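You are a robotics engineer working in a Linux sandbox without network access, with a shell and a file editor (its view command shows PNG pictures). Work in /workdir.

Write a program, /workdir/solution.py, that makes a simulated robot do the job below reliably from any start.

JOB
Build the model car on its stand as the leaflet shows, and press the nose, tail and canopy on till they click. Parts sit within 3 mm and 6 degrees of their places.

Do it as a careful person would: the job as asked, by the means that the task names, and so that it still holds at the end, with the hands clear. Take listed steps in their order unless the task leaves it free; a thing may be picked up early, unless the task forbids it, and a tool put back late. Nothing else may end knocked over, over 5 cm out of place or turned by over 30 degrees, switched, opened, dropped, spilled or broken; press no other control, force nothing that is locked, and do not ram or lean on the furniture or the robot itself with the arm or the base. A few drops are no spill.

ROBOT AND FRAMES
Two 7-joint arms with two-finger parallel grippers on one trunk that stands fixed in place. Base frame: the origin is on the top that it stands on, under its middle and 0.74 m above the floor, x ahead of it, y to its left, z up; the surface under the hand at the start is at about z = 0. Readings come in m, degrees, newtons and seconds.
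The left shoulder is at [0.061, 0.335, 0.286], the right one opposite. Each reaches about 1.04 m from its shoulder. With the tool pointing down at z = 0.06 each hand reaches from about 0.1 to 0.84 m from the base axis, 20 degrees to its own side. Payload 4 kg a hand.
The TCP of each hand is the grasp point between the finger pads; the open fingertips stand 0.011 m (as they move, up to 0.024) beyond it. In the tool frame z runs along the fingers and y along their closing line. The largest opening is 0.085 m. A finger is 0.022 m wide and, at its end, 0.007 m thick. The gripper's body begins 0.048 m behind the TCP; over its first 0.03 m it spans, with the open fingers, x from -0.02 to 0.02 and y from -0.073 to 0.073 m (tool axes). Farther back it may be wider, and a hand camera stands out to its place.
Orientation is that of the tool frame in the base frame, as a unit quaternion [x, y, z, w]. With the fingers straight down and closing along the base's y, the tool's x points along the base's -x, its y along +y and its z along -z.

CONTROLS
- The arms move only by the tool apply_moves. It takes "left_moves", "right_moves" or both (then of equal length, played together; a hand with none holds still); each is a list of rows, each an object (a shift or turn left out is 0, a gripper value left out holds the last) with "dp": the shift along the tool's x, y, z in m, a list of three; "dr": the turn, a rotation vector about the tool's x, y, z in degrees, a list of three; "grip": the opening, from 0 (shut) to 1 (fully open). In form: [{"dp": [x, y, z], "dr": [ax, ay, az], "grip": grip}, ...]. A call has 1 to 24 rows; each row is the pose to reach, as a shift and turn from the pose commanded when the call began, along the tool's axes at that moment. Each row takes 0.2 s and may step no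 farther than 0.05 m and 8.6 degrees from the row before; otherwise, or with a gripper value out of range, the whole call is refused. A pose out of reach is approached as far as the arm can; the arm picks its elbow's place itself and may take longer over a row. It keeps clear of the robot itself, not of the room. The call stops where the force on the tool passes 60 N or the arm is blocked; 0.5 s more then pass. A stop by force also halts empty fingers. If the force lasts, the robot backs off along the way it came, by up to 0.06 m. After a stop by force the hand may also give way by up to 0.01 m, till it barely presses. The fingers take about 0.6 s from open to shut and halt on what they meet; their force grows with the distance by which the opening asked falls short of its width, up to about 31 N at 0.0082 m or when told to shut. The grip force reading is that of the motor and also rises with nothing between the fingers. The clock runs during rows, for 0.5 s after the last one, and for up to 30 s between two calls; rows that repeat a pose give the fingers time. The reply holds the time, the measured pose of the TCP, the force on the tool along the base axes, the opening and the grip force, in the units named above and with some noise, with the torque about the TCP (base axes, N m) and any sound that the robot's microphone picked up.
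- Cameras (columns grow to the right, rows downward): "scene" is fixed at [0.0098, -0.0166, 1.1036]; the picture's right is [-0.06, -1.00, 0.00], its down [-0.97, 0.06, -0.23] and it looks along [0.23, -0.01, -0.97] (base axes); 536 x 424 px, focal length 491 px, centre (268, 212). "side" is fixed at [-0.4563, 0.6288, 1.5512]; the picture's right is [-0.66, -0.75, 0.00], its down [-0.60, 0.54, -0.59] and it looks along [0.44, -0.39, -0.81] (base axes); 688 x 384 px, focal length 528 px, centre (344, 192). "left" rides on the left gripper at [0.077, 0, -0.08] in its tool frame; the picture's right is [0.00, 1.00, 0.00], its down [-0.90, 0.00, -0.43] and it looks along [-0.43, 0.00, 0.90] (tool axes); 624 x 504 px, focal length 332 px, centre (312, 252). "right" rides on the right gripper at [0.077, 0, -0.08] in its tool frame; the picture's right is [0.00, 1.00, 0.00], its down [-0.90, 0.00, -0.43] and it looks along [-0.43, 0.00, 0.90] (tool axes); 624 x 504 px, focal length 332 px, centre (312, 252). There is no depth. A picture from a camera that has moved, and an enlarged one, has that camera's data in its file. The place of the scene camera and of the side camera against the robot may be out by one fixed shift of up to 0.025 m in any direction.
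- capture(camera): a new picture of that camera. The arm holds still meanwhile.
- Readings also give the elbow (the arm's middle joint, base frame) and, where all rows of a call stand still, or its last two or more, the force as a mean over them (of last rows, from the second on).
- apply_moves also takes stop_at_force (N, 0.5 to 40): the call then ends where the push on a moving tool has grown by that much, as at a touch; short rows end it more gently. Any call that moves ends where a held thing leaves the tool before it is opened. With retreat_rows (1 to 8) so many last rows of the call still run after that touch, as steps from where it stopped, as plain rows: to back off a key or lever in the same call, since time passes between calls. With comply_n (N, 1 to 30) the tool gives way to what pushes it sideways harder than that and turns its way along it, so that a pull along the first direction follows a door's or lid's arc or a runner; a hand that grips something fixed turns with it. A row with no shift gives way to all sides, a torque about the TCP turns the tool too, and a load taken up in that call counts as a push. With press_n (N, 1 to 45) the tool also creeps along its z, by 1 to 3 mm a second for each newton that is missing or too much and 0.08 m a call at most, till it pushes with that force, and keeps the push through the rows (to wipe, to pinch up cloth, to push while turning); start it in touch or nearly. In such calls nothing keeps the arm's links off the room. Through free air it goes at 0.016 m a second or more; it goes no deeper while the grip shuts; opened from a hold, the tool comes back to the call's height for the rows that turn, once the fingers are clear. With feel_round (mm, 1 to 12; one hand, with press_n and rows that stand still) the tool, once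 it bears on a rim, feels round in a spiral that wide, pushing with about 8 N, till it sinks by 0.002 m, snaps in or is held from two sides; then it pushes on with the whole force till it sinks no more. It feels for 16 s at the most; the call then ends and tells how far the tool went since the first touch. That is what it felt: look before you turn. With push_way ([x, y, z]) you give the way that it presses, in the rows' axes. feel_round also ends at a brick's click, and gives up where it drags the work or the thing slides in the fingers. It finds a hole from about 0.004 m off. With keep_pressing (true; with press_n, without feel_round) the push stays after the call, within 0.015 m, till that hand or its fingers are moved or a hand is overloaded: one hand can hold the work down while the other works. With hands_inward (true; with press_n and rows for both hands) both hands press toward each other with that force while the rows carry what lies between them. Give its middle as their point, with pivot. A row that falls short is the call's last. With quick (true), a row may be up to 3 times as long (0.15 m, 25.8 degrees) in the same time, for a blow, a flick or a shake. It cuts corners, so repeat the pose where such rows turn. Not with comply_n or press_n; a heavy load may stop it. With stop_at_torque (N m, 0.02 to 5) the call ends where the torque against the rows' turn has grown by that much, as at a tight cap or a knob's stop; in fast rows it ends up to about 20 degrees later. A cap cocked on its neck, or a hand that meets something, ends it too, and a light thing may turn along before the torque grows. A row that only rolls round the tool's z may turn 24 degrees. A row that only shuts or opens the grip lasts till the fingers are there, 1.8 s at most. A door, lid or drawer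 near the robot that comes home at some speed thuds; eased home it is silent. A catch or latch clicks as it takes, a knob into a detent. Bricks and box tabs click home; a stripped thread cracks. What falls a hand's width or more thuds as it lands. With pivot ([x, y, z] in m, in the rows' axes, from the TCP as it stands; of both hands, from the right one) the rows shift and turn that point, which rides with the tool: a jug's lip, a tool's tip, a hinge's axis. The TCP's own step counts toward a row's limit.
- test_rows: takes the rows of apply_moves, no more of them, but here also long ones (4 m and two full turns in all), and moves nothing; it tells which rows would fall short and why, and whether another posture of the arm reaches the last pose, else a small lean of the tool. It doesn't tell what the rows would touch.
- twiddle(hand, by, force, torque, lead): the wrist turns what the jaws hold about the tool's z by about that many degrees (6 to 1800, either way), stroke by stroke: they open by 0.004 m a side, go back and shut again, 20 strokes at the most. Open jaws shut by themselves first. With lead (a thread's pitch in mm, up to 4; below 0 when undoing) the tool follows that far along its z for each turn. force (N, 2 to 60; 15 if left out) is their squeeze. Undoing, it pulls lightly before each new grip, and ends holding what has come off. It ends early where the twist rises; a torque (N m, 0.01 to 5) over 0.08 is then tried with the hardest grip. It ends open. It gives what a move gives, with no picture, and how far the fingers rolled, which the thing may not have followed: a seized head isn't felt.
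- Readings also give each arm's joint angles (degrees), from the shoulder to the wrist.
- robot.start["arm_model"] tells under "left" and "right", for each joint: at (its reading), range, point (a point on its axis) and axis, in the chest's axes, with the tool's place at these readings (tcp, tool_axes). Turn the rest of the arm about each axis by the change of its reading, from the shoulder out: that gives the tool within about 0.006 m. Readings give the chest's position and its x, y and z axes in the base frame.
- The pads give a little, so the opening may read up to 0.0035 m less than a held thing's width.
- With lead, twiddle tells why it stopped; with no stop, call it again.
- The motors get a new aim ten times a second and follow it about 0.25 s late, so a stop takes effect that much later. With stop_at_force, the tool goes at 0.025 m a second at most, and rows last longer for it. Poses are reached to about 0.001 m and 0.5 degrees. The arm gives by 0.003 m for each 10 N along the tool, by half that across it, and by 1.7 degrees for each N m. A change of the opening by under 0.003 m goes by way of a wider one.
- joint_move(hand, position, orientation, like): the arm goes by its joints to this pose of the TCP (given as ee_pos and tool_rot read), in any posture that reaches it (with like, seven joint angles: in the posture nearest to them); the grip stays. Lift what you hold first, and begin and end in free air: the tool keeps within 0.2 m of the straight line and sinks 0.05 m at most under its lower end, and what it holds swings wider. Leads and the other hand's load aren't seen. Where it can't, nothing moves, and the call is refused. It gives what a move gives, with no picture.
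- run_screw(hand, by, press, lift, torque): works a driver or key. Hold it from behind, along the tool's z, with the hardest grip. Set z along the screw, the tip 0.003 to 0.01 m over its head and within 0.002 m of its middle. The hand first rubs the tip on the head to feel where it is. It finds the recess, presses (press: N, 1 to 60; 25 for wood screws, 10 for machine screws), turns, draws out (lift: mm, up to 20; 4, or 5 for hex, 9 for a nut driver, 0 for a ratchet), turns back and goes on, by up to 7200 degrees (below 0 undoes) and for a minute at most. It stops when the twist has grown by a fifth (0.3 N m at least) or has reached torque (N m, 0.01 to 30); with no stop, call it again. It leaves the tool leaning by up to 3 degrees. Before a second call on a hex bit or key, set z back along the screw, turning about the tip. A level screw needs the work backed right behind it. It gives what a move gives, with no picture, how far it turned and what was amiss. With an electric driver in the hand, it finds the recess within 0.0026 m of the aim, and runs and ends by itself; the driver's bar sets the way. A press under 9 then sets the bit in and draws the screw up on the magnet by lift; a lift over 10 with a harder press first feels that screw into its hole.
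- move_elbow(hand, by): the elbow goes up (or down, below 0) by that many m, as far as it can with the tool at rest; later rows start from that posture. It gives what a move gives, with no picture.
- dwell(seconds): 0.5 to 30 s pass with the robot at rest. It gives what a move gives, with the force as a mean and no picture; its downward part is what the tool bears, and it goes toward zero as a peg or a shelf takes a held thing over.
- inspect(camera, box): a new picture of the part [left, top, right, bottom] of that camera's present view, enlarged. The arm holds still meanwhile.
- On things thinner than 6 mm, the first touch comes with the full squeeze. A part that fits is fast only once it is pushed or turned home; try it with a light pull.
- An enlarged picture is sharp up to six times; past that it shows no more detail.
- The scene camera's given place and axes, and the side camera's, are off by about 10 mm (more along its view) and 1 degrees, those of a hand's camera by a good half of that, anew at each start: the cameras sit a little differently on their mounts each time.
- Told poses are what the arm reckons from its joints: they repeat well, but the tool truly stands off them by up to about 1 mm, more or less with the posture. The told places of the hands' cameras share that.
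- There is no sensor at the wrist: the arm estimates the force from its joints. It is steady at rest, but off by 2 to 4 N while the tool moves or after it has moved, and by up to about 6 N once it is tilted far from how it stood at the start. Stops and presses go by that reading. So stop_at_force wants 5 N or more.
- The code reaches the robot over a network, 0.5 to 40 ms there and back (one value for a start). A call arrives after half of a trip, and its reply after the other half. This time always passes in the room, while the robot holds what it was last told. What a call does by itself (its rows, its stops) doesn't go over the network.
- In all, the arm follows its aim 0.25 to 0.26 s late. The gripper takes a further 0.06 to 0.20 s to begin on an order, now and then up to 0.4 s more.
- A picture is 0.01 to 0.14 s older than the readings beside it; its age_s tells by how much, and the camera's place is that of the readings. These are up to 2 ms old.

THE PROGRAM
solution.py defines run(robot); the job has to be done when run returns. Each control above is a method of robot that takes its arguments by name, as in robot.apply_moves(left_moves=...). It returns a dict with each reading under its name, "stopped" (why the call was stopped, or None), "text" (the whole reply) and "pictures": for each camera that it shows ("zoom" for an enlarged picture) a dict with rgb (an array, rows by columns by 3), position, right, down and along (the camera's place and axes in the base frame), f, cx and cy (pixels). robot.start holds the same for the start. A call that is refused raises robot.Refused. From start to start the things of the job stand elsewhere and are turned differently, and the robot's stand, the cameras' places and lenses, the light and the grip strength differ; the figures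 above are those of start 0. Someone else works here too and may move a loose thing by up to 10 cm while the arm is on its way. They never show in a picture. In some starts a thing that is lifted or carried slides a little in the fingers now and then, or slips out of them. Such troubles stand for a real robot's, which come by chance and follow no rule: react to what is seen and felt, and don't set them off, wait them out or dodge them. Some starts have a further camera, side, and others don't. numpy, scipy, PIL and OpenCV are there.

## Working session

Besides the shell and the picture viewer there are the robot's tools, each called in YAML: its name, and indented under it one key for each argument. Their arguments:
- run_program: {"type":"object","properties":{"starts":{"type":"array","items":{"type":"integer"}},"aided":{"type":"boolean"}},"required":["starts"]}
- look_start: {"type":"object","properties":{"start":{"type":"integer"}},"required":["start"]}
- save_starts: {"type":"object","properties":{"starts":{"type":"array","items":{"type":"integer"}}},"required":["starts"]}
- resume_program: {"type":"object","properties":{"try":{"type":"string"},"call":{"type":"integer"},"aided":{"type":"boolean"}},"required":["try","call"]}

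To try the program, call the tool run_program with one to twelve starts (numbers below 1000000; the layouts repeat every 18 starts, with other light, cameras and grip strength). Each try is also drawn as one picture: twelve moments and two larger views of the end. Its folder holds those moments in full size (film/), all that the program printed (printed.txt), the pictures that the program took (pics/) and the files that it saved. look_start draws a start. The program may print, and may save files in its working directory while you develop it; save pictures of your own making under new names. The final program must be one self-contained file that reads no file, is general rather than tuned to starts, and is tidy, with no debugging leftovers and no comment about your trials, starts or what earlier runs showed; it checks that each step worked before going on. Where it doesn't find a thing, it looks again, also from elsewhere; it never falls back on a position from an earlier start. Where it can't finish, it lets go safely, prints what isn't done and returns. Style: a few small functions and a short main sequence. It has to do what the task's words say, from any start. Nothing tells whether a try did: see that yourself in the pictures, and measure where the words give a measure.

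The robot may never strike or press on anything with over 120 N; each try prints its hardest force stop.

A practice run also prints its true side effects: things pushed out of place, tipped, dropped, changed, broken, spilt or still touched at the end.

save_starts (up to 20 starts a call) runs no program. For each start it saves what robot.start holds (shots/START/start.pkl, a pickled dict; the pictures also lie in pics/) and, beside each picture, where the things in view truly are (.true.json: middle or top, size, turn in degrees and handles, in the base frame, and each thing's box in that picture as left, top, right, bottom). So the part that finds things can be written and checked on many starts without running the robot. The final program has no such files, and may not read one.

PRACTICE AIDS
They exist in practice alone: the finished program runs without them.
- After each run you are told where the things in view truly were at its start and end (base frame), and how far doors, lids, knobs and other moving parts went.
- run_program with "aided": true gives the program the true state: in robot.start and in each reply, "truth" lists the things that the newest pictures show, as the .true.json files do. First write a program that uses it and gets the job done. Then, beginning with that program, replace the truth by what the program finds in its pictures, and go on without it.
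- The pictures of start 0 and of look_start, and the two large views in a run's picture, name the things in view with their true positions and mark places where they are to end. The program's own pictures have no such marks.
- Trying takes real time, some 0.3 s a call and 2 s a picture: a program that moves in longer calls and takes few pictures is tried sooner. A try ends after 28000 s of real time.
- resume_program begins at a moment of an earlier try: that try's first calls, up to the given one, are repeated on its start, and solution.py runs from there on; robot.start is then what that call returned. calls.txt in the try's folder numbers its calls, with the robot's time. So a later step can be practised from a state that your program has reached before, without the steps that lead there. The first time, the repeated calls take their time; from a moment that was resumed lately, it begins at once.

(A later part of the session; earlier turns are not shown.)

```bash
cd /workdir && cat src/1_geometry.py src/2_models.py
```

```text
"""Builds the model car on its stand, in the order of the leaflet.

Each part has a small solid model whose edges are fitted to the hand cameras' pictures: to find
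it, to see how it sits in the fingers, and to check it on the car. Poses are 4 x 4 matrices in m.
The car's frame lies on the table under the stand's middle, x to the car's front and z up.
"""
from bisect import bisect_left
from contextlib import suppress
from dataclasses import dataclass, replace
from functools import cache, cached_property
from itertools import cycle, islice, product

import cv2
import numpy as np
from numpy.linalg import inv, norm
from scipy.optimize import least_squares
from scipy.spatial import ConvexHull, KDTree
from scipy.spatial.transform import Rotation

MM = 0.001
X, Y, Z = np.eye(3)
SIDES = (1, -1)


class Setback(Exception):
    """A step did not work; it may be tried again after a new look. The weight tells how much to shun the same way."""
    weight = 1


class OutOfReach(Setback):
    """The arm could not make a move, though nothing stopped it."""
    weight = 3


class Slip(Setback):
    """A part has fallen out of the fingers."""


# ---------------------------------------------------------------- geometry

def pose(position=(0, 0, 0), rotation=np.eye(3)):
    matrix = np.eye(4)
    matrix[:3, :3], matrix[:3, 3] = rotation, position
    return matrix


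def turn(axis, degrees, about=(0, 0, 0)):
    rotation = cv2.Rodrigues(np.radians(degrees) * np.asarray(axis, float))[0]
    return pose(about - rotation @ about, rotation)


def twist(vector, about=(0, 0, 0)):
    """The motion given as a shift and a rotation vector."""
    return pose(vector[:3]) @ turn(vector[3:], np.degrees(1), about)


def frame(position, z, x):
    """The pose with this z axis whose x axis is nearest to the given one."""
    z = unit(z)
    y = unit(np.cross(z, x))
    return pose(position, np.column_stack([np.cross(y, z), y, z]))


def unit(vectors):
    return vectors / (norm(vectors, axis=-1, keepdims=True) + 1e-12)


def apply(matrix, points):
    return points @ matrix[:3, :3].T + matrix[:3, 3]


def rotation_vector(matrix):
    return Rotation.from_matrix(matrix[..., :3, :3]).as_rotvec(degrees=True)


def angle_between(first, second):
    return norm(rotation_vector(inv(first) @ second), axis=-1)


def between(start, end, share):
    step = inv(start) @ end
    return start @ pose(step[:3, 3] * share) @ turn(rotation_vector(step), share)


class Shape:
    """A union of convex pieces, each given by its corners in mm."""

    def __init__(self, pieces, crease=24):
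        self.hulls = [ConvexHull(np.asarray(piece) * MM) for piece in pieces]
        self.corners = np.vstack([hull.points[hull.vertices] for hull in self.hulls])
        self.centre, self.half = (self.corners.min(0) + self.corners.max(0)) / 2, np.ptp(self.corners, axis=0) / 2
        self.radius = norm(self.corners - self.centre, axis=1).max()
        planes = [np.unique(hull.equations.round(6), axis=0) for hull in self.hulls]
        self.planes = np.vstack(planes).astype(np.float32)
        self.firsts = np.cumsum([0] + [len(p) for p in planes[:-1]])
        self.crease = np.cos(np.radians(crease))

    def heights(self, points):
        return points.astype(np.float32) @ self.planes[:, :3].T + self.planes[:, 3]

    def distance(self, points):
        """Roughly how far the points lie outside (below 0: inside)."""
        return np.maximum.reduceat(self.heights(points), self.firsts, 1).min(1)

    def hides(self, points, eye, grow=-0.03 * MM):
        """Which points' lines of sight to the eye pass through the shape."""
        near, far = self.heights(points) - np.float32(grow), self.heights(eye) - np.float32(grow)
        crossing, entering = near / (near - far + np.float32(1e-12)), near > far
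        enter = np.maximum.reduceat(np.where(entering, crossing, 0), self.firsts, 1)
        leave = np.minimum.reduceat(np.where(entering, 1, crossing), self.firsts, 1)
        return (enter < leave).any(1)

    @cached_property
    def ridges(self):
        """Points along all edges, less the seams between pieces; their directions, and their faces' normals."""
        found = []
        for hull in self.hulls:
            for (face, k), other in np.ndenumerate(hull.neighbors):
                (start, end), (a, b) = hull.points[np.delete(hull.simplices[face], k)], hull.equations[[face, other], :3]
                if other > face and a @ b < 0.99995:
                    points = np.linspace(start, end, 2 * int(norm(end - start) / MM) + 3)[1::2]
                    found += [(point, unit(end - start), a, b) for point in points]
        points, _, a, b = ridges = np.swapaxes(found, 0, 1)
        above, *beside = (self.distance(points + way * 0.1 * MM) < 0 for way in (a + b, 3 * a - b, 3 * b - a))
        return ridges[:, above | ~np.any(beside, axis=0)]

    def outline(self, eye, count):
        """Up to that many points, and their directions, along the contours and creases that the eye sees."""
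        points, ways, a, b = self.ridges
        first, second = ((eye - points) * self.ridges[2:]).sum(2) > 0
        shown = np.flatnonzero((first != second) | first & ((a * b).sum(1) < self.crease))
        shown = shown[np.linspace(0, len(shown) - 1, min(count, len(shown))).astype(int)]
        shown = shown[~self.hides(points[shown], eye)]
        return points[shown], ways[shown]

    @cached_property
    def cloud(self):
        """Points all over the surface, a few mm apart."""
        points = [self.corners]
        for triangle in np.vstack([hull.points[hull.simplices] for hull in self.hulls]):
            steps = int(np.ptp(triangle, axis=0).max() / (1.5 * MM)) + 1
            a, b = np.triu_indices(steps + 1)
            points.append(np.column_stack([a, b - a, steps - b]) @ triangle / steps)
        points = np.vstack(points)
        return points[np.unique(np.rint(points / (2.5 * MM)), axis=0, return_index=True)[1]]

    @cached_property
    def rests(self):
        """The directions in the shape that can point up while it lies still."""
        faces = ConvexHull(self.corners).equations
        weight = np.average([hull.points.mean(0) for hull in self.hulls], 0, [hull.volume for hull in self.hulls])
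        found = []
        for up in -faces[np.argsort(-faces[:, :3] @ weight - faces[:, 3]), :3]:
            leaned = unit(up + 0.2 * np.array(list(product((0, 1, -1), repeat=3))))
            heights = ((weight - self.corners) @ leaned.T).max(0)
            if heights[0] < heights.min() + 0.03 * MM and all(up @ other < 0.97 for other in found):
                found.append(up)
        return found


@dataclass(eq=False)
class Body:
    """A shape at a pose, and how clearly it was seen there."""
    shape: Shape
    pose: np.ndarray
    score: float = 1

    @property
    def centre(self):
        return apply(self.pose, self.shape.centre)

    @property
    def corners(self):
        return apply(self.pose, self.shape.corners)

    @property
    def cloud(self):
        return apply(self.pose, self.shape.cloud)

    def moved(self, motion):
        return replace(self, pose=motion @ self.pose)

    def reversed(self, axis):
        """The part turned half round on one of its own axes, with its core staying in place."""
        return replace(self, pose=self.pose @ turn(axis, 180, self.shape.core.centre))

    def clearance(self, points, most=0.01):
        """How far the nearest of the points lies outside, up to that much."""
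        local = self.pose[:3, :3].T @ points.T - (self.pose[:3, 3] @ self.pose[:3, :3])[:, None]
        near = (abs(local - self.shape.centre[:, None]) < self.shape.half[:, None] + most).all(0)
        return self.shape.distance(local[:, near].T).min(initial=most)

    def hides(self, points, eye, grow):
        rays = unit(points - eye)
        hidden = norm(np.cross(rays, self.centre - eye), axis=1) < self.shape.radius + grow
        if hidden.any():
            back = inv(self.pose)
            hidden[hidden] = self.shape.hides(apply(back, points[hidden]), apply(back, eye), grow)
        return hidden
# ---------------------------------------------------------------- the kit and the hand, in mm

def box(xs, ys, zs):
    """A box's corners; a single number stands for that much to either side."""
    return np.array(list(product(*[(-s, s) if np.isscalar(s) else s for s in (xs, ys, zs)])), float)


def block(x, y, half_x, half_y, bottom, top, bevel=1.6):
    """A box with bevelled upper edges."""
    return np.vstack([box(half_x, half_y, (bottom, top - bevel)),
                      box(half_x - bevel, half_y - bevel, (top,))]) + (x, y, 0)


def socket(x, y, half_x, half_y):
    """The mouth of a hole in a part's underside, as a thin plate."""
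    return box(half_x, half_y, (-0.1, 1)) + (x, y, 0)


def both_sides(points):
    return np.vstack([points, np.multiply(points, (1, -1, 1))])


def lathe(profile, facets=24):
    """A round piece about the y axis, from pairs of y and radius."""
    angles = np.arange(facets) * 2 * np.pi / facets
    return np.array([(r * np.cos(a), y, r * np.sin(a)) for y, r in profile for a in angles])


def compass(count):
    """So many level directions, all round."""
    return lathe([(0, 1)], count)[:, [0, 2, 1]]


def rod(start, end, radius):
    ring = Rotation.align_vectors([np.subtract(end, start)], [Y])[0].apply(lathe([(0, radius)], 8))
    return np.vstack([ring + start, ring + end])


def flank(x, side, top):
    """One side of the bodywork's cross-section."""
    return [(x, side - 2, 0), (x, side, 6), (x, side, top - 5.8), (x, side - 0.9, top - 3),
            (x, side - 3.4, top - 0.7), (x, side - 7, top)]


def shell(sections):
    """The nose or tail from its cross-sections, and its wheel arch."""
    xs, sides, _ = zip(*sections)
    rim = [(22 + 19.5 * np.cos(a), 6.5 + 19.5 * np.sin(a), 0.15) for a in np.linspace(0, np.pi, 13)]
    arch = [(x, np.interp(x, xs, sides) + out, z) for x, z, out in rim + [(2.5, 0, -1.85), (41.5, 0, -1.85)]]
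    return [both_sides([point for section in sections for point in flank(*section)]), both_sides(arch)]


def chassis_pieces():
    pieces = [box(100, 31, (34, 40)), block(36.1, 0, 3, 8, 50, 56.7), block(-36.1, 0, 3, 4, 50, 56.7)]
    prong = [(9, 40), (9, 54), (5.85, 54), (3.35, 51.4), (3.35, 40)]
    for s in SIDES:
        half = [box(50, (31, 44), (34, 40)), box((43.75, 49.3), 29, (40, 67.4)), block(94.1, 0, 4, 13, 40, 53),
                box((31.1, 41), 20, (40, 50)), box((26.1, 27.6), 21.5, (40, 44)), box(26.1, (20, 21.5), (40, 44))]
        for t in SIDES:
            half.append(block(30, 37.5 * t, 6, 2.5, 40, 50))
            half += [np.array([(72 + u * x, t * y, z) for x, z in prong for y in (23, 31)]) for u in SIDES]
        pieces += [piece * (s, s, 1) for piece in half]
    return pieces


@dataclass(eq=False)
class Grasp:
    """The tool's pose in a part's frame, the width between the fingers, and a cost for how weakly it holds."""
    tool: np.ndarray
    width: float
    cost: float = 0


class Part(Shape):
    """A kind of loose part, upright and facing along x. All its pieces have the colour, or only the first so many.

    A hold is (point between the pads, closing line, width, how far the fingertips may pass that point),
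    with an added cost if it is only a last resort. The twins are the turns after which the part looks the same.
    """

    def __init__(self, name, colour, pieces, holds, crease=24, reversible=False, coloured=None):
        super().__init__(pieces, crease)
        self.core, self.coloured = Shape(pieces[:1]), Shape(pieces[:coloured])
        self.name, self.colour, self.holds, self.reversible = name, colour, holds, reversible
        self.twins = [np.eye(4)] + [turn(Z, 180)] * reversible

    def touched(self, tool, width, side):
        """The points of the surface that the pad on this side meets as it shuts to that width."""
        x, y, z = apply(inv(tool), self.cloud).T
        depth = fingertip(width) - z
        return self.cloud[(abs(x) < 11 * MM) & (depth > 0.9 * MM) & (depth < 37 * MM) & (side * y > width / 2 - 0.8 * MM)]

    @cached_property
    def grasps(self):
        """The holds, come at from all round their closing lines; wide contact near the part's middle costs least."""
        grasps = []
        for hold, tilt, short in product(self.holds, range(-180, 180, 15), (0, 1.5, 3, 5, 7, 9)):
            point, closing, width, reach = np.multiply(hold[0], MM), unit(np.array(hold[1])), hold[2] * MM, hold[3]
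            along = apply(turn(closing, tilt), frame((0, 0, 0), closing, 0.001 * X - Z)[:3, 0])
            tool = frame(point + along * ((reach - short) * MM - fingertip(width)), along, np.cross(closing, along))
            touched = min((self.touched(tool, width, side) for side in SIDES), key=len)
            if len(touched) >= 5 and hand_at(tool, width + 3 * MM).clearance(self.cloud) > 0.5 * MM:
                lever = norm(np.cross(touched.mean(0) - self.centre, closing))
                cost = 1.5 * (hold is not self.holds[0]) + sum(hold[4:]) + 0.4 * short + (20 + 2 * lever / MM) / len(touched)
                grasps += [Grasp(tool @ turn(Z, roll), width, cost) for roll in (0, 180)]
        return grasps

    @cached_property
    def skewed_grasps(self):
        """The firmer grasps, leaned or rolled as far as the part still fits between the open fingers."""
        grasps = [Grasp(grasp.tool @ turn(axis, side * angle, (fingertip(grasp.width) - 3 * MM) * Z),
                        grasp.width, grasp.cost + angle / 8)
                  for grasp in self.grasps if grasp.cost < 7
                  for axis, angle in ((X, 8), (X, 16), (X, 24), (Z, 10)) for side in SIDES]
        return [grasp for grasp in grasps if hand_at(grasp.tool, grasp.width + SPREAD).clearance(self.cloud) > MM
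                and min(len(self.touched(grasp.tool, grasp.width - 6 * MM, side)) for side in SIDES) >= 5]


BOARD = Shape([box(400, (-110, 190), (0, 12))])
CHOCKS = Shape([box(3, 9, (12, 17)) + (x, y, 0) for x in (-368, -341, -293, -266) for y in (80, 160)])
STAND = Shape([box(125, 62, (12, 28))])
CHASSIS = Shape(chassis_pieces())
WHEELS = Part('wheel set', 'amber',
              [lathe([(-16, 5), (-15, 6), (15, 6), (16, 5)], 16), lathe([(-34, 3), (34, 3)], 16)]
              + [lathe([(34 * s, 16), (35.5 * s, 17.5), (44 * s, 17.5), (45.5 * s, 16)], 32) for s in SIDES],
              [((0, 0, 0), turn(Y, roll)[:3, 0], 12, 5) for roll in (0, 30, -30)]
              + [((0, 39.75 * s, 13), Y, 11.5, 3, 10) for s in SIDES], crease=50, reversible=True, coloured=1)
WHEELS.rests, WHEELS.twins = [Z], [twin @ turn(Y, roll) for twin in WHEELS.twins for roll in (0, 30, -30)]
BATTERY = Part('battery block', 'blue',
               [np.vstack([block(0, 0, 24, 18, 0.6, 10, 0.5), box(23.4, 17.4, (0,))])]
               + [box(0.45, 16.3, (9, 10.2)) + (x, 0, 0) for x in (-12, 0, 12)],
               [((x, 0, 5), Y, 36, 2) for x in (0, 17, -17)] + [((0, 0, 5), X, 48, 2)], reversible=True)
FLOOR = Part('cabin floor', 'beige',
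             [np.vstack([box(43, 27, (1.3, 8)), box(41.7, 25.7, (0,))]), block(32, 0, 3, 12, 8, 15.3)]
             + [block(-12, 11.5 * s, 6, 4, 8, 14.3) for s in SIDES]
             + [socket(36, 0, 3.25, 8.25), socket(-36, 0, 3.25, 4.25)],
             [((x, 0, 5), Y, 54, 3.5) for x in (0, 30, -30)] + [((-12, 0, 11), Y, 31, 2)])
SEAT = Part('seat', 'amber',
            [block(0, 0, 14, 9, 0, 9.5, 1.5), socket(-1, 0, 6.35, 4.35),
             both_sides([(-13.9, 9, 8.5), (-5.8, 9, 8.5), (-18, 9, 24), (-11.5, 9, 24), (-19, 5, 30), (-14, 5, 30)])],
            [((-13, 0, 19), (0.95, 0, 0.3), 7, 6), ((-5, 0, 10), Y, 18, 7), ((8, 0, 5), Y, 18, 2.5)])
SEAT.rests = [up for up in SEAT.rests if not 0.1 < abs(up[1]) < 0.9]
DASHBOARD = Part('dashboard', 'dark',
                 [block(0, 0, 7, 24, 0, 15, 2), socket(0, 0, 3.25, 12.25), box((-10.5, -7), (6, 17.2), (12.3, 13.7)),
                  lathe([(-0.7, 6.6), (0, 7), (0.7, 6.6)], 12)[:, [1, 0, 2]] + (-10.8, 11.6, 13)],
                 [((-2, 0, 8), Y, 48, 5), ((0, -10, 8), X, 14, 5), ((0, -19, 6), X, 14, 3)])
PANEL = Part('side panel', 'orange',
             [[point for x in (-49.5, 49.5) for point in flank(x, 8, 35) + [(x, -8, 0), (x, -8, 35)]],
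              box(6, (7, 8.3), (23.4, 25.6))] + [socket(30 * s, -0.5, 6.25, 2.75) for s in SIDES],
             [((x, 0, z), Y, 16, 5) for x, z in ((0, 27), (12, 27), (-12, 27), (12, 6), (-12, 6), (30, 8), (-30, 8))]
             + [((x, -1, 17.5), Z, 35, 5) for x in (0, 16, -16, 30, -30)], crease=50)
PANEL.rests = [Z, -Z, Y, -Y]
NOSE = Part('nose', 'orange', shell([(0, 46, 35), (22, 46, 33.7), (40, 45, 29.6), (52, 41.5, 24), (58, 35, 17.2)]),
            [((29, 0, 26.1), (58, 0, -17.8), 60.7, 7)] + [((29, y, 10), X, 58, 3) for y in (0, 22, -22)]
            + [((12, y, 17.5), Z, 35, 6) for y in (28, -28)], crease=50)
TAIL = Part('tail', 'orange',
            [piece * (-1, 1, 1) for piece in shell([(0, 46, 35), (40, 46, 35), (54, 43, 34), (58, 38, 31)])]
            + [block(-43, 22 * s, 5, 2, 34.8, 41.4, 1.2) for s in SIDES],
            [((-29, y, z), X, 58, 5) for y, z in ((0, 27), (24, 10), (-24, 10))]
            + [((-20, y, 17.5), Z, 35, 10) for y in (37, -37)], crease=50)
CANOPY = Part('canopy', 'orange',
              [block(-9, 0, 23, 24.5, 27.4, 30, 2.5), np.vstack([box(49.4, 29.4, (1.4, 9.5)), box(47.9, 27.9, (0,))])]
              + [rod((x, 28.4 * s, 9.4), (top, 23.5 * s, 27.5), 1.2)
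                 for x, top in ((48.5, 13), (-48.5, -31)) for s in SIDES],
              [((x, 0, 7), Y, 58.8, 2.5) for x in (-3, 34, -34)] + [((-9, 22 * s, 15), Z, 30, 10) for s in SIDES],
              crease=50, coloured=1)
WING = Part('rear wing', 'dark',
            [np.vstack([box(12, 42, (13.5, 16.5)), box(9, 42, (18,))])]
            + [box(8.5, (17.2 * s, 26.8 * s), (0, 13.5)) for s in SIDES]
            + [socket(0, 22 * s, 5.25, 2.25) for s in SIDES],
            [((0, 0, 15), X, 24, 6), ((0, 0, 4), Y, 53.6, 5)] + [((0, 22 * s, 5), X, 17, 5) for s in SIDES]
            + [((0, 25 * s, 9), Z, 18, 4) for s in SIDES], crease=50, reversible=True)


@dataclass(eq=False)
class Step:
    """A part's place in the car's frame, the height over it from which it is guided, and a point to press it at."""
    part: Part
    position: tuple
    guided: float
    top: tuple
    yaw: float = 0
    clicks: bool = False

    @property
    def place(self):
        return pose(np.multiply(self.position, MM)) @ turn(Z, self.yaw)


LEAFLET = [Step(WHEELS, (72, 0, 46.5), 9, (-3, 0, 6)), Step(WHEELS, (-72, 0, 46.5), 9, (3, 0, 6)),
           Step(BATTERY, (0, 0, 40), 3.5, (0, 0, 10)),
           Step(FLOOR, (0, 0, 50), 4.5, (10, 0, 8)),
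           Step(SEAT, (-11, 11.5, 58), 4.5, (10, 0, 9.5)), Step(SEAT, (-11, -11.5, 58), 4.5, (10, 0, 9.5)),
           Step(DASHBOARD, (32, 0, 58), 5, (0, -6, 15)),
           Step(PANEL, (0, 38, 40), 8, (0, 0, 35)), Step(PANEL, (0, -38, 40), 8, (0, 0, 35), yaw=180),
           Step(NOSE, (50, 0, 40), 10, (33, 0, 33), clicks=True), Step(TAIL, (-50, 0, 40), 10, (-35, 0, 35), clicks=True),
           Step(CANOPY, (0, 0, 67.4), 6, (-3, 0, 30), clicks=True),
           Step(WING, (-93, 0, 75), 4.5, (0, 0, 18))]
TRUNK_AND_POSTS = Shape([box((-150, 65), 50, (0, 125))] + [rod((61, 335 * s, 0), (61, 335 * s, 200), 47) for s in SIDES])
WRIST_AND_CAMERA = Shape([box((-53, 45), 45, (-310, -84)), box((40, 98), 16, (-125, -80)), box((40, 80), 45, (-162, -140))])


@cache
def assembly(count):
    """The stand and the chassis with so many of the leaflet's parts on them."""
    mounted = [apply(step.place, hull.points) / MM for step in LEAFLET[:count] for hull in step.part.hulls]
    return Shape([STAND.corners / MM, *chassis_pieces(), *mounted], crease=40)


def fingertip(opening):
    """How far the fingertips stand beyond the TCP (m): they swing forward as they shut."""
    return np.sqrt(0.0568 ** 2 - (opening / 2 - 0.0054) ** 2) - 0.032


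@cache
def hand_shape(opening):
    """The gripper in the tool's frame, at an opening in whole mm."""
    tip, pad = fingertip(opening * MM) / MM, opening / 2
    finger = [box(11, (pad, pad + 7.5), (tip - 38, tip)), box(8, (pad + 7, pad + 13), (tip - 42, tip - 6.5)),
              np.vstack([box(15, (pad, pad + 28), (tip - 38,)), box(20, (pad, 62 + pad / 4), (tip - 80, tip - 104)),
                         box(20, (pad, pad + 32), (tip - 48,))])]
    return Shape([piece * (1, s, 1) for piece in finger for s in SIDES] + [box(20, 42, (-100, -48))])


def hand_at(tool, opening):
    return Body(hand_shape(round(opening / MM)), tool)
```

```bash
cd /workdir && cat src/7_plan.py src/8_job.py
```

```text
# ---------------------------------------------------------------- choosing grasps and places

SPREAD = 8 * MM
RELEASE = 4 * MM
TO_WALL = 0.645
TO_LEAFLET = 0.2
ROBOT_FEET = np.array([(x + 0.055 * np.cos(a), y + 0.055 * np.sin(a), z)
                       for x, y in ((0.01, 0), (0.061, 0.335), (0.061, -0.335))
                       for a in np.arange(0, 6.28, 0.15) for z in np.arange(0, 0.4, 0.01)])


def cheapest(options, extra_cost, enough=12):
    """Of entries (cost, *option), an option that costs least with its extra cost, which is worked out only as needed."""
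    least, chosen = np.inf, None
    for cost, *option in sorted(options, key=lambda entry: entry[0]):
        if cost >= least or not enough:
            break
        total = cost + extra_cost(*option)
        enough -= bool(total < np.inf)
        if total < least:
            least, chosen = total, option
    return chosen


def tightness(gap):
    return 3 * MM / gap if gap > MM else np.inf


class Room:
    """The room that there is for a hand between the things on the bench, apart from one."""

    def __init__(self, bench, apart_from=None):
        clouds = [body.cloud for body in (Body(CHOCKS, bench.board), bench.built, *bench.loose) if body is not apart_from]
        self.bench, self.points = bench, np.vstack([ROBOT_FEET, apply(bench.board, BOARD.ridges[0, ::3]), *clouds])
        reached = (apart_from.cloud - bench.board[:3, 3]) @ (1, 0, -0.5) if apart_from else ()
        self.to_leaflet = np.max(reached, initial=TO_LEAFLET)

    def gap(self, tool, opening):
        """How far the hand keeps from the things, the ground, the leaflet, and the walls behind it and to the right."""
        hand = hand_at(tool, opening), Body(WRIST_AND_CAMERA, tool)
        corners = np.vstack([body.corners for body in hand])
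        ahead, aside, up = (corners - self.bench.board[:3, 3]).T
        outer = np.minimum(np.where(up < 0.28, np.where(abs(aside) < 0.27, self.to_leaflet, 0.25) + up / 2, 0.43) - ahead, TO_WALL - 0.035 + aside).min()
        gap = min(outer, self.bench.gap(corners))
        return gap if gap < 0 else min(gap, *(body.clearance(self.points) for body in hand))

    def holding_cost(self, tool, width):
        """How tight it is to come to this pose with open fingers and to shut them there, or the other way round."""
        cost = 0
        for back, opening in ((0, width), (0, width + SPREAD), (0.025, width + SPREAD), (0.06, FULLY_OPEN)):
            if cost < np.inf:
                cost = max(cost, tightness(self.gap(tool @ pose(-back * Z), opening)))
        return cost

    def release_height(self, tool, width, most):
        """How far above this pose, at which a part sits in its place, there is room to let go; endless if over most (mm)."""
        heights = np.arange(0, most + 0.1, 0.5) * MM if tool[2, 2] < -0.8 else ()
        first = bisect_left(heights, True, key=lambda height: all(
            self.gap(pose(height * Z) @ tool, opening) > 0.6 * MM for opening in (width + RELEASE, width)))
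        return heights[first] if first < len(heights) else np.inf

    def free_spots(self, radius):
        """Points on the ground near the car with that much room round them, each with a cost."""
        spots = np.array(list(product(np.arange(-0.06, 0.15, 0.03), np.arange(-0.45, 0.46, 0.03), [0]))) + self.bench.board[:3, 3]
        spots[:, 2] = self.bench.ground(spots)
        spare = KDTree(self.points[:, :2]).query(spots[:, :2])[0] - radius
        return [(0.1 / room + 5 * abs(spot[1]), spot) for room, spot in zip(spare, spots) if room > 0.005]


class Picks:
    """The ways for the arms to pick up one of these loose parts, each as (cost, arm, body, grasp)."""

    def __init__(self, bench, arms, bodies, askew=False):
        self.bench, self.arms, self.part = bench, arms, bodies[0].shape
        grasps = self.part.skewed_grasps if askew else self.part.grasps
        self.rooms, self.costs, self.ways = {body: Room(bench, body) for body in bodies}, {}, []
        for arm, body in product(arms, bodies):
            strains = arm.strain(body.pose @ [grasp.tool for grasp in grasps])
            self.ways += [(strain + grasp.cost, arm, body, grasp) for strain, grasp in zip(strains, grasps) if strain < np.inf]

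    def cost(self, _, body, grasp):
        if (body, grasp) not in self.costs:
            self.costs[body, grasp] = self.rooms[body].holding_cost(body.pose @ grasp.tool, grasp.width)
        return self.costs[body, grasp]

    def to_mount(self, step):
        """The best pick after which the same hand can mount the part."""
        options = []
        for arm, twin in product(self.arms, self.part.twins):
            ways, place = [way for way in self.ways if way[1] is arm], self.bench.car @ step.place @ twin
            strains = arm.strain([place @ grasp.tool for *_, grasp in ways]) if ways else []
            options += [(cost + strain + 6 * np.arccos(-0.999 * pick[2].tool[2, 2]), *pick, place) for (cost, *pick), strain in zip(ways, strains)]

        def extra_cost(arm, body, grasp, place):
            cost = self.cost(arm, body, grasp)
            return cost + (cost < np.inf and 400 * self.rooms[body].release_height(place @ grasp.tool, grasp.width, step.guided - 1.5))

        chosen = cheapest(options, extra_cost)
        return chosen and chosen[:3]

    def to_stand_up(self):
        """The best pick after which the same hand can set the part down upright."""
        return cheapest([way for way in self.ways if stands_it_up(self.part, way[3])], self.cost)

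    def to_hand_over(self):
        """The best pick after which the other hand can take the part from above, followed by that second grasp."""
        seconds = [grasp for grasp in self.part.grasps if stands_it_up(self.part, grasp)]
        firm = [way for way in self.ways if way[3].cost < 9]
        options = [(cost + second.cost + 8 * (1 + second.tool[2, 2]), *pick, second)
                   for (cost, *pick), second in product(firm, seconds) if -0.75 < pick[2].tool[:3, 2] @ second.tool[:3, 2] < 0.3]

        def extra_cost(arm, body, grasp, second):
            cost = self.cost(arm, body, grasp)
            cost += cost < np.inf and 2 * tightness(gap_between_hands(grasp, second) - MM)
            return cost + (cost < np.inf and plan_meeting(self.bench, arm, self.arms[arm.side > 0], grasp, second)[0])

        return cheapest(options, extra_cost)

    def to_shift(self):
        """The best pick of any kind."""
        return cheapest(self.ways, self.cost)


@cache
def stands_it_up(part, grasp):
    lowest = min(body.corners[:, 2].min() for body in (hand_at(grasp.tool, grasp.width + SPREAD), Body(WRIST_AND_CAMERA, grasp.tool)))
    return grasp.tool[2, 2] < -0.45 and lowest > part.corners[:, 2].min() + 2 * MM


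def gap_between_hands(first, second):
    """How far two open hands keep from each other when they have these grasps on one part."""
    hands = [(hand_at(grasp.tool, grasp.width + SPREAD), hand_at(grasp.tool, grasp.width), Body(WRIST_AND_CAMERA, grasp.tool))
             for grasp in (first, second)]
    return min(one.clearance(apply(other.pose, other.shape.ridges[0, ::2]))
               for ones, others in (hands, hands[::-1]) for one, other in product(ones, others))


def plan_meeting(bench, giver, taker, first, second):
    """The cost of the best place left of the car for passing a part from one grasp to the other, and the giver's pose there."""
    towards, back = first.tool[:3, 2], second.tool[:3, 2]
    middle = frame((first.tool + second.tool)[:3, 3] / 2, -towards - back, towards - back)
    parts = np.array([pose((x, bench.car[1, 3] + aside, 0.15)) @ turn(Z, yaw - 90 * giver.side) @ inv(middle)
                      for x, aside, yaw in product(bench.board[0, 3] + np.array([0.03, 0.09]), (0.18, 0.24), (-25, 0, 25))])
    costs = giver.strain(parts @ first.tool) + taker.strain(parts @ second.tool)
    return costs.min(), parts[costs.argmin()] @ first.tool


def plan_drag(bench, arms, body):
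    """An arm, its pose with the shut fingertips on top of a part, and a shift after which the part can be picked up."""
    room, cloud = Room(bench), body.cloud
    top = cloud[(cloud[:, 2] - 2 * norm((cloud - body.centre)[:, :2], axis=1)).argmax()]
    touches = np.array([downward(top, heading) @ turn(Y, lean) @ pose(-fingertip(0) * Z)
                        for heading in range(0, 360, 30) for lean in (0, 30)])
    shifts = [length * way for length in (0.03, 0.06, 0.1) for way in compass(12)]
    for shift in sorted(shifts, key=lambda shift: 0.2 * norm(shift) - body.moved(pose(shift)).clearance(room.points, 0.03)):
        path = [pose(share * shift) for share in (0, 0.1, 0.25, 0.5, 0.75, 1)]
        gaps = [min(bench.gap(apply(at, cloud)), body.moved(at).clearance(room.points)) for at in path]
        if min(gaps) > min(gaps[0], 0) - MM and Picks(bench, arms, [body.moved(path[-1])]).to_shift():
            options = [(strain, arm, touch) for arm in arms
                       for strain, touch in zip(arm.strain(touches) + arm.strain(path[-1] @ touches), touches)]
            if chosen := cheapest(options, lambda _, touch: tightness(min(room.gap(at @ touch, 0) for at in path))):
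                return *chosen, shift
    return None


def plan_mount(bench, arm, step):
    """Which way round the held part goes into its place in the car's frame, and at what height to let go of it."""
    room, places = Room(bench), step.place @ step.part.twins

    def height(place):
        return room.release_height(bench.car @ place @ arm.grasp.tool, arm.held_width, step.guided)

    chosen = cheapest(zip(arm.strain(bench.car @ places @ arm.grasp.tool), places), lambda place: 400 * height(place))
    return chosen and (chosen[0], height(chosen[0]))


def plan_set_down(bench, arms, arm):
    """Where to set the held part down so that the next pick gets it further: upright, else on a side, else as it hangs."""
    room, part, options = Room(bench), arm.held.shape, []
    spots = room.free_spots(part.radius)
    later = np.minimum(arm.strain([downward(spot, 0) for _, spot in spots]), 15)
    spots = leading(((-cost - strain - 5 * norm(spot - arm.tool[:3, 3]), spot) for (cost, spot), strain in zip(spots, later)), 100)
    ups = [(50 * (1 - up[2]), up) for up in part.rests] + [(150, -arm.grasp.tool[:3, 2])]
    for (cost, up), yaw, (merit, spot) in product(ups, range(0, 360, 30), spots[:16] + spots[16::8]):
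        body = resting(part, up, yaw)
        options.append((cost - merit, body.moved(pose(spot - (*body.centre[:2], body.corners[:, 2].min())))))
    strains = arm.strain([body.pose for _, body in options] @ arm.grasp.tool)
    options = [(cost + strain, body) for (cost, body), strain in zip(options, strains)]

    def holding_cost(body):
        return room.holding_cost(pose(MM * Z) @ body.pose @ arm.grasp.tool, arm.held_width)

    def leads_on(body):
        picks = Picks(bench, arms, [body])
        return picks.to_mount(LEAFLET[bench.done]) if body.pose[2, 2] > 0.9 else picks.to_stand_up() or picks.to_hand_over()

    roomy = (body for cost, body in sorted(options, key=lambda entry: entry[0]) if cost + holding_cost(body) < np.inf)
    chosen = list(islice(filter(leads_on, islice(roomy, 0, 90, 3)), 1))
    chosen = chosen or cheapest(options, lambda body: min(holding_cost(body), 200), 500)
    if not chosen:
        raise Setback(f'there is nowhere to set the {part.name} down')
    return chosen[0]
# ---------------------------------------------------------------- the job

ATTEMPTS = 20
NUDGES = MM * np.array([0 * X, 0 * X, X, -X, 0 * X, 0.7 * Y, -0.7 * Y])


class Job:
    """The two arms at the bench."""

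    def __init__(self, robot):
        self.bench, self.sounds = Bench(np.eye(4)), []
        self.arms = [Arm(robot, name, self.sounds) for name in ('left', 'right')]
        self.working, self.lost_at, self.checks_due, self.nudges = self.arms[0], None, 0, cycle(NUDGES)

    def park(self, arm):
        place = downward((0.35, self.bench.board[1, 3] + 0.53 * arm.side, 0.25), 0)
        if not np.allclose(arm.aim, place, atol=0.03):
            arm.travel(place)

    def use(self, arm):
        """Gets the other arm out of this one's way."""
        self.park(self.arms[arm.side > 0])
        self.working = arm
        return arm

    def persist(self, action, *arguments):
        """Tries an action till it reports success, getting the hands free after each setback."""
        reason = 'no grasp led to its place'
        for _ in range(ATTEMPTS):
            try:
                if action(*arguments):
                    return
            except Setback as setback:
                log('SETBACK', setback)
                print(f'Setback: {setback}.')
                reason, self.lost_at = setback, self.working.tool[:3, 3]
                self.working.troubles += [self.working.goal] * setback.weight
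                self.get_clear()
        raise Setback(reason)

    def get_clear(self):
        """Draws each hand back from whatever it is near."""
        for arm in self.arms:
            if arm.tool[2, 3] < 0.22:
                with suppress(Setback):
                    arm.glide([pose(0.05 * Z) @ arm.tool if arm.held else arm.tool @ BACK_OFF], pace=0.3)

    def get_ready(self, arm):
        """Calibrates an arm's camera, brings the second arm into line with the first, and looks over the arm's side."""
        arm.camera_offset = np.zeros(3)
        car = calibrate(self.use(arm))
        if self.arms[arm.side > 0].board_colour is None:
            self.bench, arm.wall = Bench(car), car[1, 3] - TO_WALL
        elif norm(offset := (self.bench.car - car)[:3, 3]) < 5 * MM:
            arm.camera_offset = offset
            arm.shift_readings(offset)
        else:
            self.bench.car = car
        for aside in (0.13, 0.4):
            survey(arm, self.bench, self.bench.board[:3, 3] + (0.02, aside * arm.side, 0), 0.19)
        return True

    def find(self, part):
        """The loose parts of this kind. If one is missing, looks for it where it was lost, and then all round."""
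        bench, middle = self.bench, self.bench.board[:3, 3]
        stretches = [middle + (ahead, aside * side, 0) for ahead, aside, side in product((0.06, -0.02), (0.25, 0.05, 0.45), SIDES)]
        looks = [(point, 0.3, None) for point in stretches] + [(point, 0.15, part) for point in stretches[:6]]
        if self.lost_at is not None:
            near = np.clip(self.lost_at, middle - (0, 0.45, 0), middle + (0.06, 0.45, 0))
            looks = [(near, 0.25, None), (near, 0.15, part)] + looks
        for point, width, lost in looks:
            if not bench.missing(part, LIKELY if lost or self.lost_at is None else SURE):
                break
            survey(self.use(self.arms[int(point[1] < middle[1])]), bench, point, width, lost)
        found = [body for body in bench.loose if body.shape is part]
        if not found:
            bench.loose, self.checks_due = [], 1
            raise Setback(f'no {part.name} is to be seen')
        in_the_way = [body for body in found if bench.ground(body.corners).max() > 0.02
                      and not any(bench.in_place(body, later) for later in LEAFLET[bench.done + 1:])]
        return in_the_way or found

    def fetch(self, step):
        """Picks the step's part up, turning it over from hand to hand if need be; gives the arm that holds it."""
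        bodies = self.find(step.part)
        picks = Picks(self.bench, self.arms, bodies)
        plan = (picks.to_mount(step) or picks.to_stand_up() or picks.to_hand_over() or picks.to_shift()
                or Picks(self.bench, self.arms, bodies, askew=True).to_shift())
        if not plan:
            self.bench.loose = [body for body in self.bench.loose if body.shape is not step.part and body.score > SURE]
            if any(self.bench.in_place(body, step) for body in bodies):
                self.checks_due = 1
            else:
                self.drag(bodies[0])
            for arm in self.arms:
                arm.troubles.clear()
            raise Setback(f'the {step.part.name} cannot be gripped where it lies')
        arm, body, grasp, *second = plan
        log('PLAN', step.part.name, arm.name, grasp.cost, grasp.width, grasp.tool[:3, 2], len(second), arm.reply['time_s'])
        self.use(arm).travel(body.pose @ grasp.tool @ BACK_OFF, FULLY_OPEN)
        body = see_loose(arm, self.bench, body)
        self.bench.loose.remove(body)
        arm.take(body, grasp)
        arm.glide([pose(0.05 * Z) @ arm.aim], pace=0.4)
        see_held(arm)
        return self.hand_over(arm, *second) if second else arm

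    def drag(self, body):
        """Draws a part to where there is more room, under the shut fingertips."""
        if plan := plan_drag(self.bench, self.arms, body):
            arm, touch, shift = plan
            log('DRAG', arm.name, body.shape.name, body.centre, shift, touch[:3, 2])
            self.use(arm).touch(touch)
            arm.follow([pose(share * shift) @ arm.aim for share in np.linspace(0, 1, 16)], press_n=7)
            log('  dragged', (arm.tool - touch)[:3, 3] / MM, arm.reading('force'))
            arm.lift_off()

    def hand_over(self, giver, grasp):
        """Passes the held part to the other arm, and gives that arm."""
        taker = self.arms[giver.side > 0]
        giver.travel(plan_meeting(self.bench, giver, taker, giver.grasp, grasp)[1])
        taker.travel(giver.tool @ giver.held.pose @ grasp.tool @ pose(-0.1 * Z), grasp.width + SPREAD)
        see_held(giver)
        body, gap = giver.held.moved(giver.tool), gap_between_hands(giver.grasp, grasp)
        if gap < 0.5 * MM or angle_between(taker.aim, body.pose @ grasp.tool) > 30:
            raise Setback('the hands would meet')
        taker.take(body, grasp)
        self.working = taker
        giver.let_go(giver.held_width + SPREAD)
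        giver.glide([giver.aim @ pose(-0.03 * Z)])
        see_held(self.use(taker))
        return taker

    def set_down(self, arm):
        """Puts the held part on a free spot."""
        with suppress(Setback):
            see_held(arm)
        body = plan_set_down(self.bench, self.arms, self.use(arm))
        log('SET DOWN', body.centre, body.pose[2, :3])
        arm.travel(pose(0.045 * Z) @ body.pose @ arm.grasp.tool)
        with suppress(Setback):
            see_held(arm)
        goal = body.pose @ arm.grasp.tool
        if arm.creep(pose(0.008 * Z) @ goal, 7, speed=0.025) < 3 * MM:
            arm.creep(pose(-0.5 * MM * Z) @ goal, 7)
        self.bench.loose.append(arm.held.moved(arm.tool))
        arm.let_go(arm.held_width + SPREAD)

    def line_up(self, arm, place, trust):
        """Looks at the held part and at the car; gives the tool's pose that seats the part, if that is right below."""
        see_held(arm, trust)
        goal = see_car(arm, self.bench, arm.held.moved(arm.tool)) @ place @ arm.grasp.tool
        return goal if norm((goal - arm.tool)[:2, 3]) < 5 * MM and angle_between(goal, arm.tool) < 6 else None

    def insert(self, arm, step, place, height):
        """Lowers the held part from over its place, the last bit by feel; tells whether it went in."""
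        entry, outward = (step.guided + 7) * MM * Z, 1.5 * MM * unit(self.bench.car[:3, :2] @ step.position[:2])
        if (goal := self.line_up(arm, place, 0.02)) is None:
            return False
        arm.glide([raised(pose(outward) @ goal, arm.aim[2, 3])])
        if arm.creep(pose(entry + outward) @ goal, 8, speed=0.025) > 2 * MM or (goal := self.line_up(arm, place, 0.15)) is None:
            return False
        goal = pose(goal[:3, :3] @ next(self.nudges) * (1, 1, 0)) @ goal
        arm.glide([pose(entry) @ goal])
        self.sounds.clear()
        arm.creep(pose(height * Z) @ goal, 8)
        log('  lowered', height / MM, (arm.tool - goal)[:3, 3] / MM, arm.reading('force'))
        return (arm.tool - goal)[2, 3] < max(height + MM, step.guided * MM)

    def mount(self, arm, step):
        """Carries the held part to its place, puts it in and lets go; tells whether this grasp allowed that."""
        for _ in range(4):
            if not (plan := plan_mount(self.bench, arm, step)):
                return False
            place, height = plan
            over = pose((arm.skyline - Body(step.part, place).corners[:, 2].min()) * Z)
            arm.travel(over @ self.bench.car @ place @ arm.grasp.tool)
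            if self.insert(arm, step, place, height):
                self.checks_due = 2
                arm.let_go(arm.held_width + RELEASE)
                return True
            arm.glide([raised(arm.aim, arm.goal[2, 3])], pace=0.3)
        raise Setback(f'the {step.part.name} does not go into its place')

    def clicked(self):
        return any(word in sound for sound in self.sounds for word in ('snap', 'click'))

    def press(self, step):
        """Presses the part with the shut fingers, harder and harder if it is to click; gives how high it then stands."""
        touch = downward(apply(self.bench.car @ step.place, np.multiply(step.top, MM)) + fingertip(0) * Z, 0)
        arm = self.use(min(self.arms, key=lambda arm: arm.strain(touch)[0] + 3 * (arm is not self.working)))
        arm.touch(touch)
        for force in (8, 12, 17, 24, 32) if step.clicks else (8,):
            if step.clicks and self.clicked():
                break
            arm.follow([arm.aim] * 6, press_n=force)
            arm.aim = arm.tool
            log('  press', force, (arm.tool - touch)[:3, 3] / MM, arm.reading('force'), self.sounds)
        proud = (arm.tool - touch)[2, 3]
        arm.lift_off()
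        arm.glide([touch @ BACK_OFF], pace=0.3)
        return proud

    def attempt(self, step):
        """One try at a step of the leaflet; tells whether its part now sits in its place."""
        for arm in self.arms:
            if arm.held:
                self.set_down(arm)
        place = (self.bench.car @ step.place)[:3, 3]
        if self.checks_due:
            self.working.travel(downward(place + 0.11 * Z, 0))
            return self.make_sure(step)
        try:
            return self.mount(self.fetch(step), step) and self.make_sure(step)
        except Slip:
            self.checks_due = int(norm(self.working.tool[:2, 3] - place[:2]) < 0.04)
            raise

    def make_sure(self, step):
        """Looks at the part that was put on, and presses it home if it is to click or may not be fully down."""
        down, seen = see_mounted(self.working, self.bench, step)
        if down and self.bench.in_place(seen, step, 1.1 * MM, 3) and not step.clicks:
            return True
        if self.bench.in_place(seen, step):
            proud = self.press(step)
            _, seen = see_mounted(self.working, self.bench, step)
            log('  pressed', proud / MM, self.sounds)
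            if -5 * MM < proud < 2 * MM and self.bench.in_place(seen, step, 2.6 * MM, 7) and (self.clicked() or not step.clicks):
                return True
        self.checks_due -= 1
        self.bench.loose += [seen] if seen and not self.checks_due else []
        raise Setback(f'the {step.part.name} does not sit in its place')

    def carry_out(self, step):
        for arm in self.arms:
            arm.skyline, arm.troubles = self.bench.built.corners[:, 2].max() + 0.015, []
        self.persist(self.attempt, step)
        self.bench.done += 1
        self.sounds.clear()
        self.lost_at, self.checks_due, self.nudges = None, 0, cycle(NUDGES)

    def leave(self):
        """Sets down what is still held and takes both hands away from the car."""
        for arm in sorted(self.arms, key=lambda arm: arm is not self.working):
            if arm.held:
                self.set_down(arm)
            self.park(arm)
        return True

    def empty_hands(self):
        """Lowers what is still held onto whatever lies below it, and lets go."""
        for arm in self.arms:
            if arm.held:
                with suppress(Setback):
                    arm.creep(pose(-arm.held.moved(arm.tool).corners[:, 2].min() * Z) @ arm.aim, 7, speed=0.025)
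                    arm.let_go(arm.held_width + SPREAD)


def run(robot):
    job = Job(robot)
    try:
        for arm in reversed(job.arms):
            job.persist(job.get_ready, arm)
        for step in LEAFLET:
            job.carry_out(step)
        print('The car is built.')
    except Setback as setback:
        print(f"Stopped: {setback}. Not mounted: {', '.join(step.part.name for step in LEAFLET[job.bench.done:])}.")
    with suppress(Setback):
        job.persist(job.leave)
    job.empty_hands()
```

```bash
cd /workdir && ls runs/036_start124 runs/036_start124/film && cat runs/036_start124/printed.txt && tail -30 runs/036_start124/calls.txt | cut -c1-200
```

```text
runs/036_start124:
calls.txt
film
film.png
pics
printed.txt
solution.py

runs/036_start124/film:
00_0s.png
01_37s.png
02_116s.png
03_172s.png
04_243s.png
05_343s.png
06_427s.png
07_591s.png
08_813s.png
09_1058s.png
10_1254s.png
11_1486s.png
Setback: the cabin floor slipped out of the fingers.
Setback: the side panel slipped out of the fingers.
Setback: the rear wing slipped out of the fingers.
Setback: the rear wing does not sit in its place.
Setback: the rear wing cannot be gripped where it lies.
Setback: the rear wing cannot be gripped where it lies.
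Setback: the rear wing cannot be gripped where it lies.
Setback: the rear wing cannot be gripped where it lies.
Setback: the rear wing cannot be gripped where it lies.
Setback: the rear wing cannot be gripped where it lies.
Setback: the rear wing cannot be gripped where it lies.
Setback: the rear wing cannot be gripped where it lies.
Setback: the rear wing cannot be gripped where it lies.
Setback: the rear wing cannot be gripped where it lies.
Setback: the rear wing cannot be gripped where it lies.
Setback: the rear wing cannot be gripped where it lies.
Setback: the rear wing cannot be gripped where it lies.
Setback: the rear wing cannot be gripped where it lies.
Setback: the rear wing cannot be gripped where it lies.
Setback: the rear wing cannot be gripped where it lies.
Setback: the rear wing cannot be gripped where it lies.
Setback: the rear wing cannot be gripped where it lies.
Stopped: the rear wing cannot be gripped where it lies. Not mounted: rear wing.
498 1287.2 s capture
499 1288.5 s apply_moves
500 1288.5 s capture
501 1288.6 s inspect
502 1319.9 s apply_moves
503 1319.9 s capture
504 1321.3 s apply_moves
505 1321.3 s capture
506 1321.3 s inspect
507 1352.7 s apply_moves
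508 1352.7 s capture
509 1354.0 s apply_moves
510 1354.0 s capture
511 1354.1 s inspect
512 1385.4 s apply_moves
513 1385.4 s capture
514 1386.8 s apply_moves
515 1386.8 s capture
516 1386.8 s inspect
517 1418.2 s apply_moves
518 1418.2 s capture
519 1419.5 s apply_moves
520 1419.5 s capture
521 1419.6 s inspect
522 1450.9 s apply_moves
523 1450.9 s capture
524 1452.3 s apply_moves
525 1452.3 s capture
526 1452.3 s inspect
527 1485.8 s apply_moves
```

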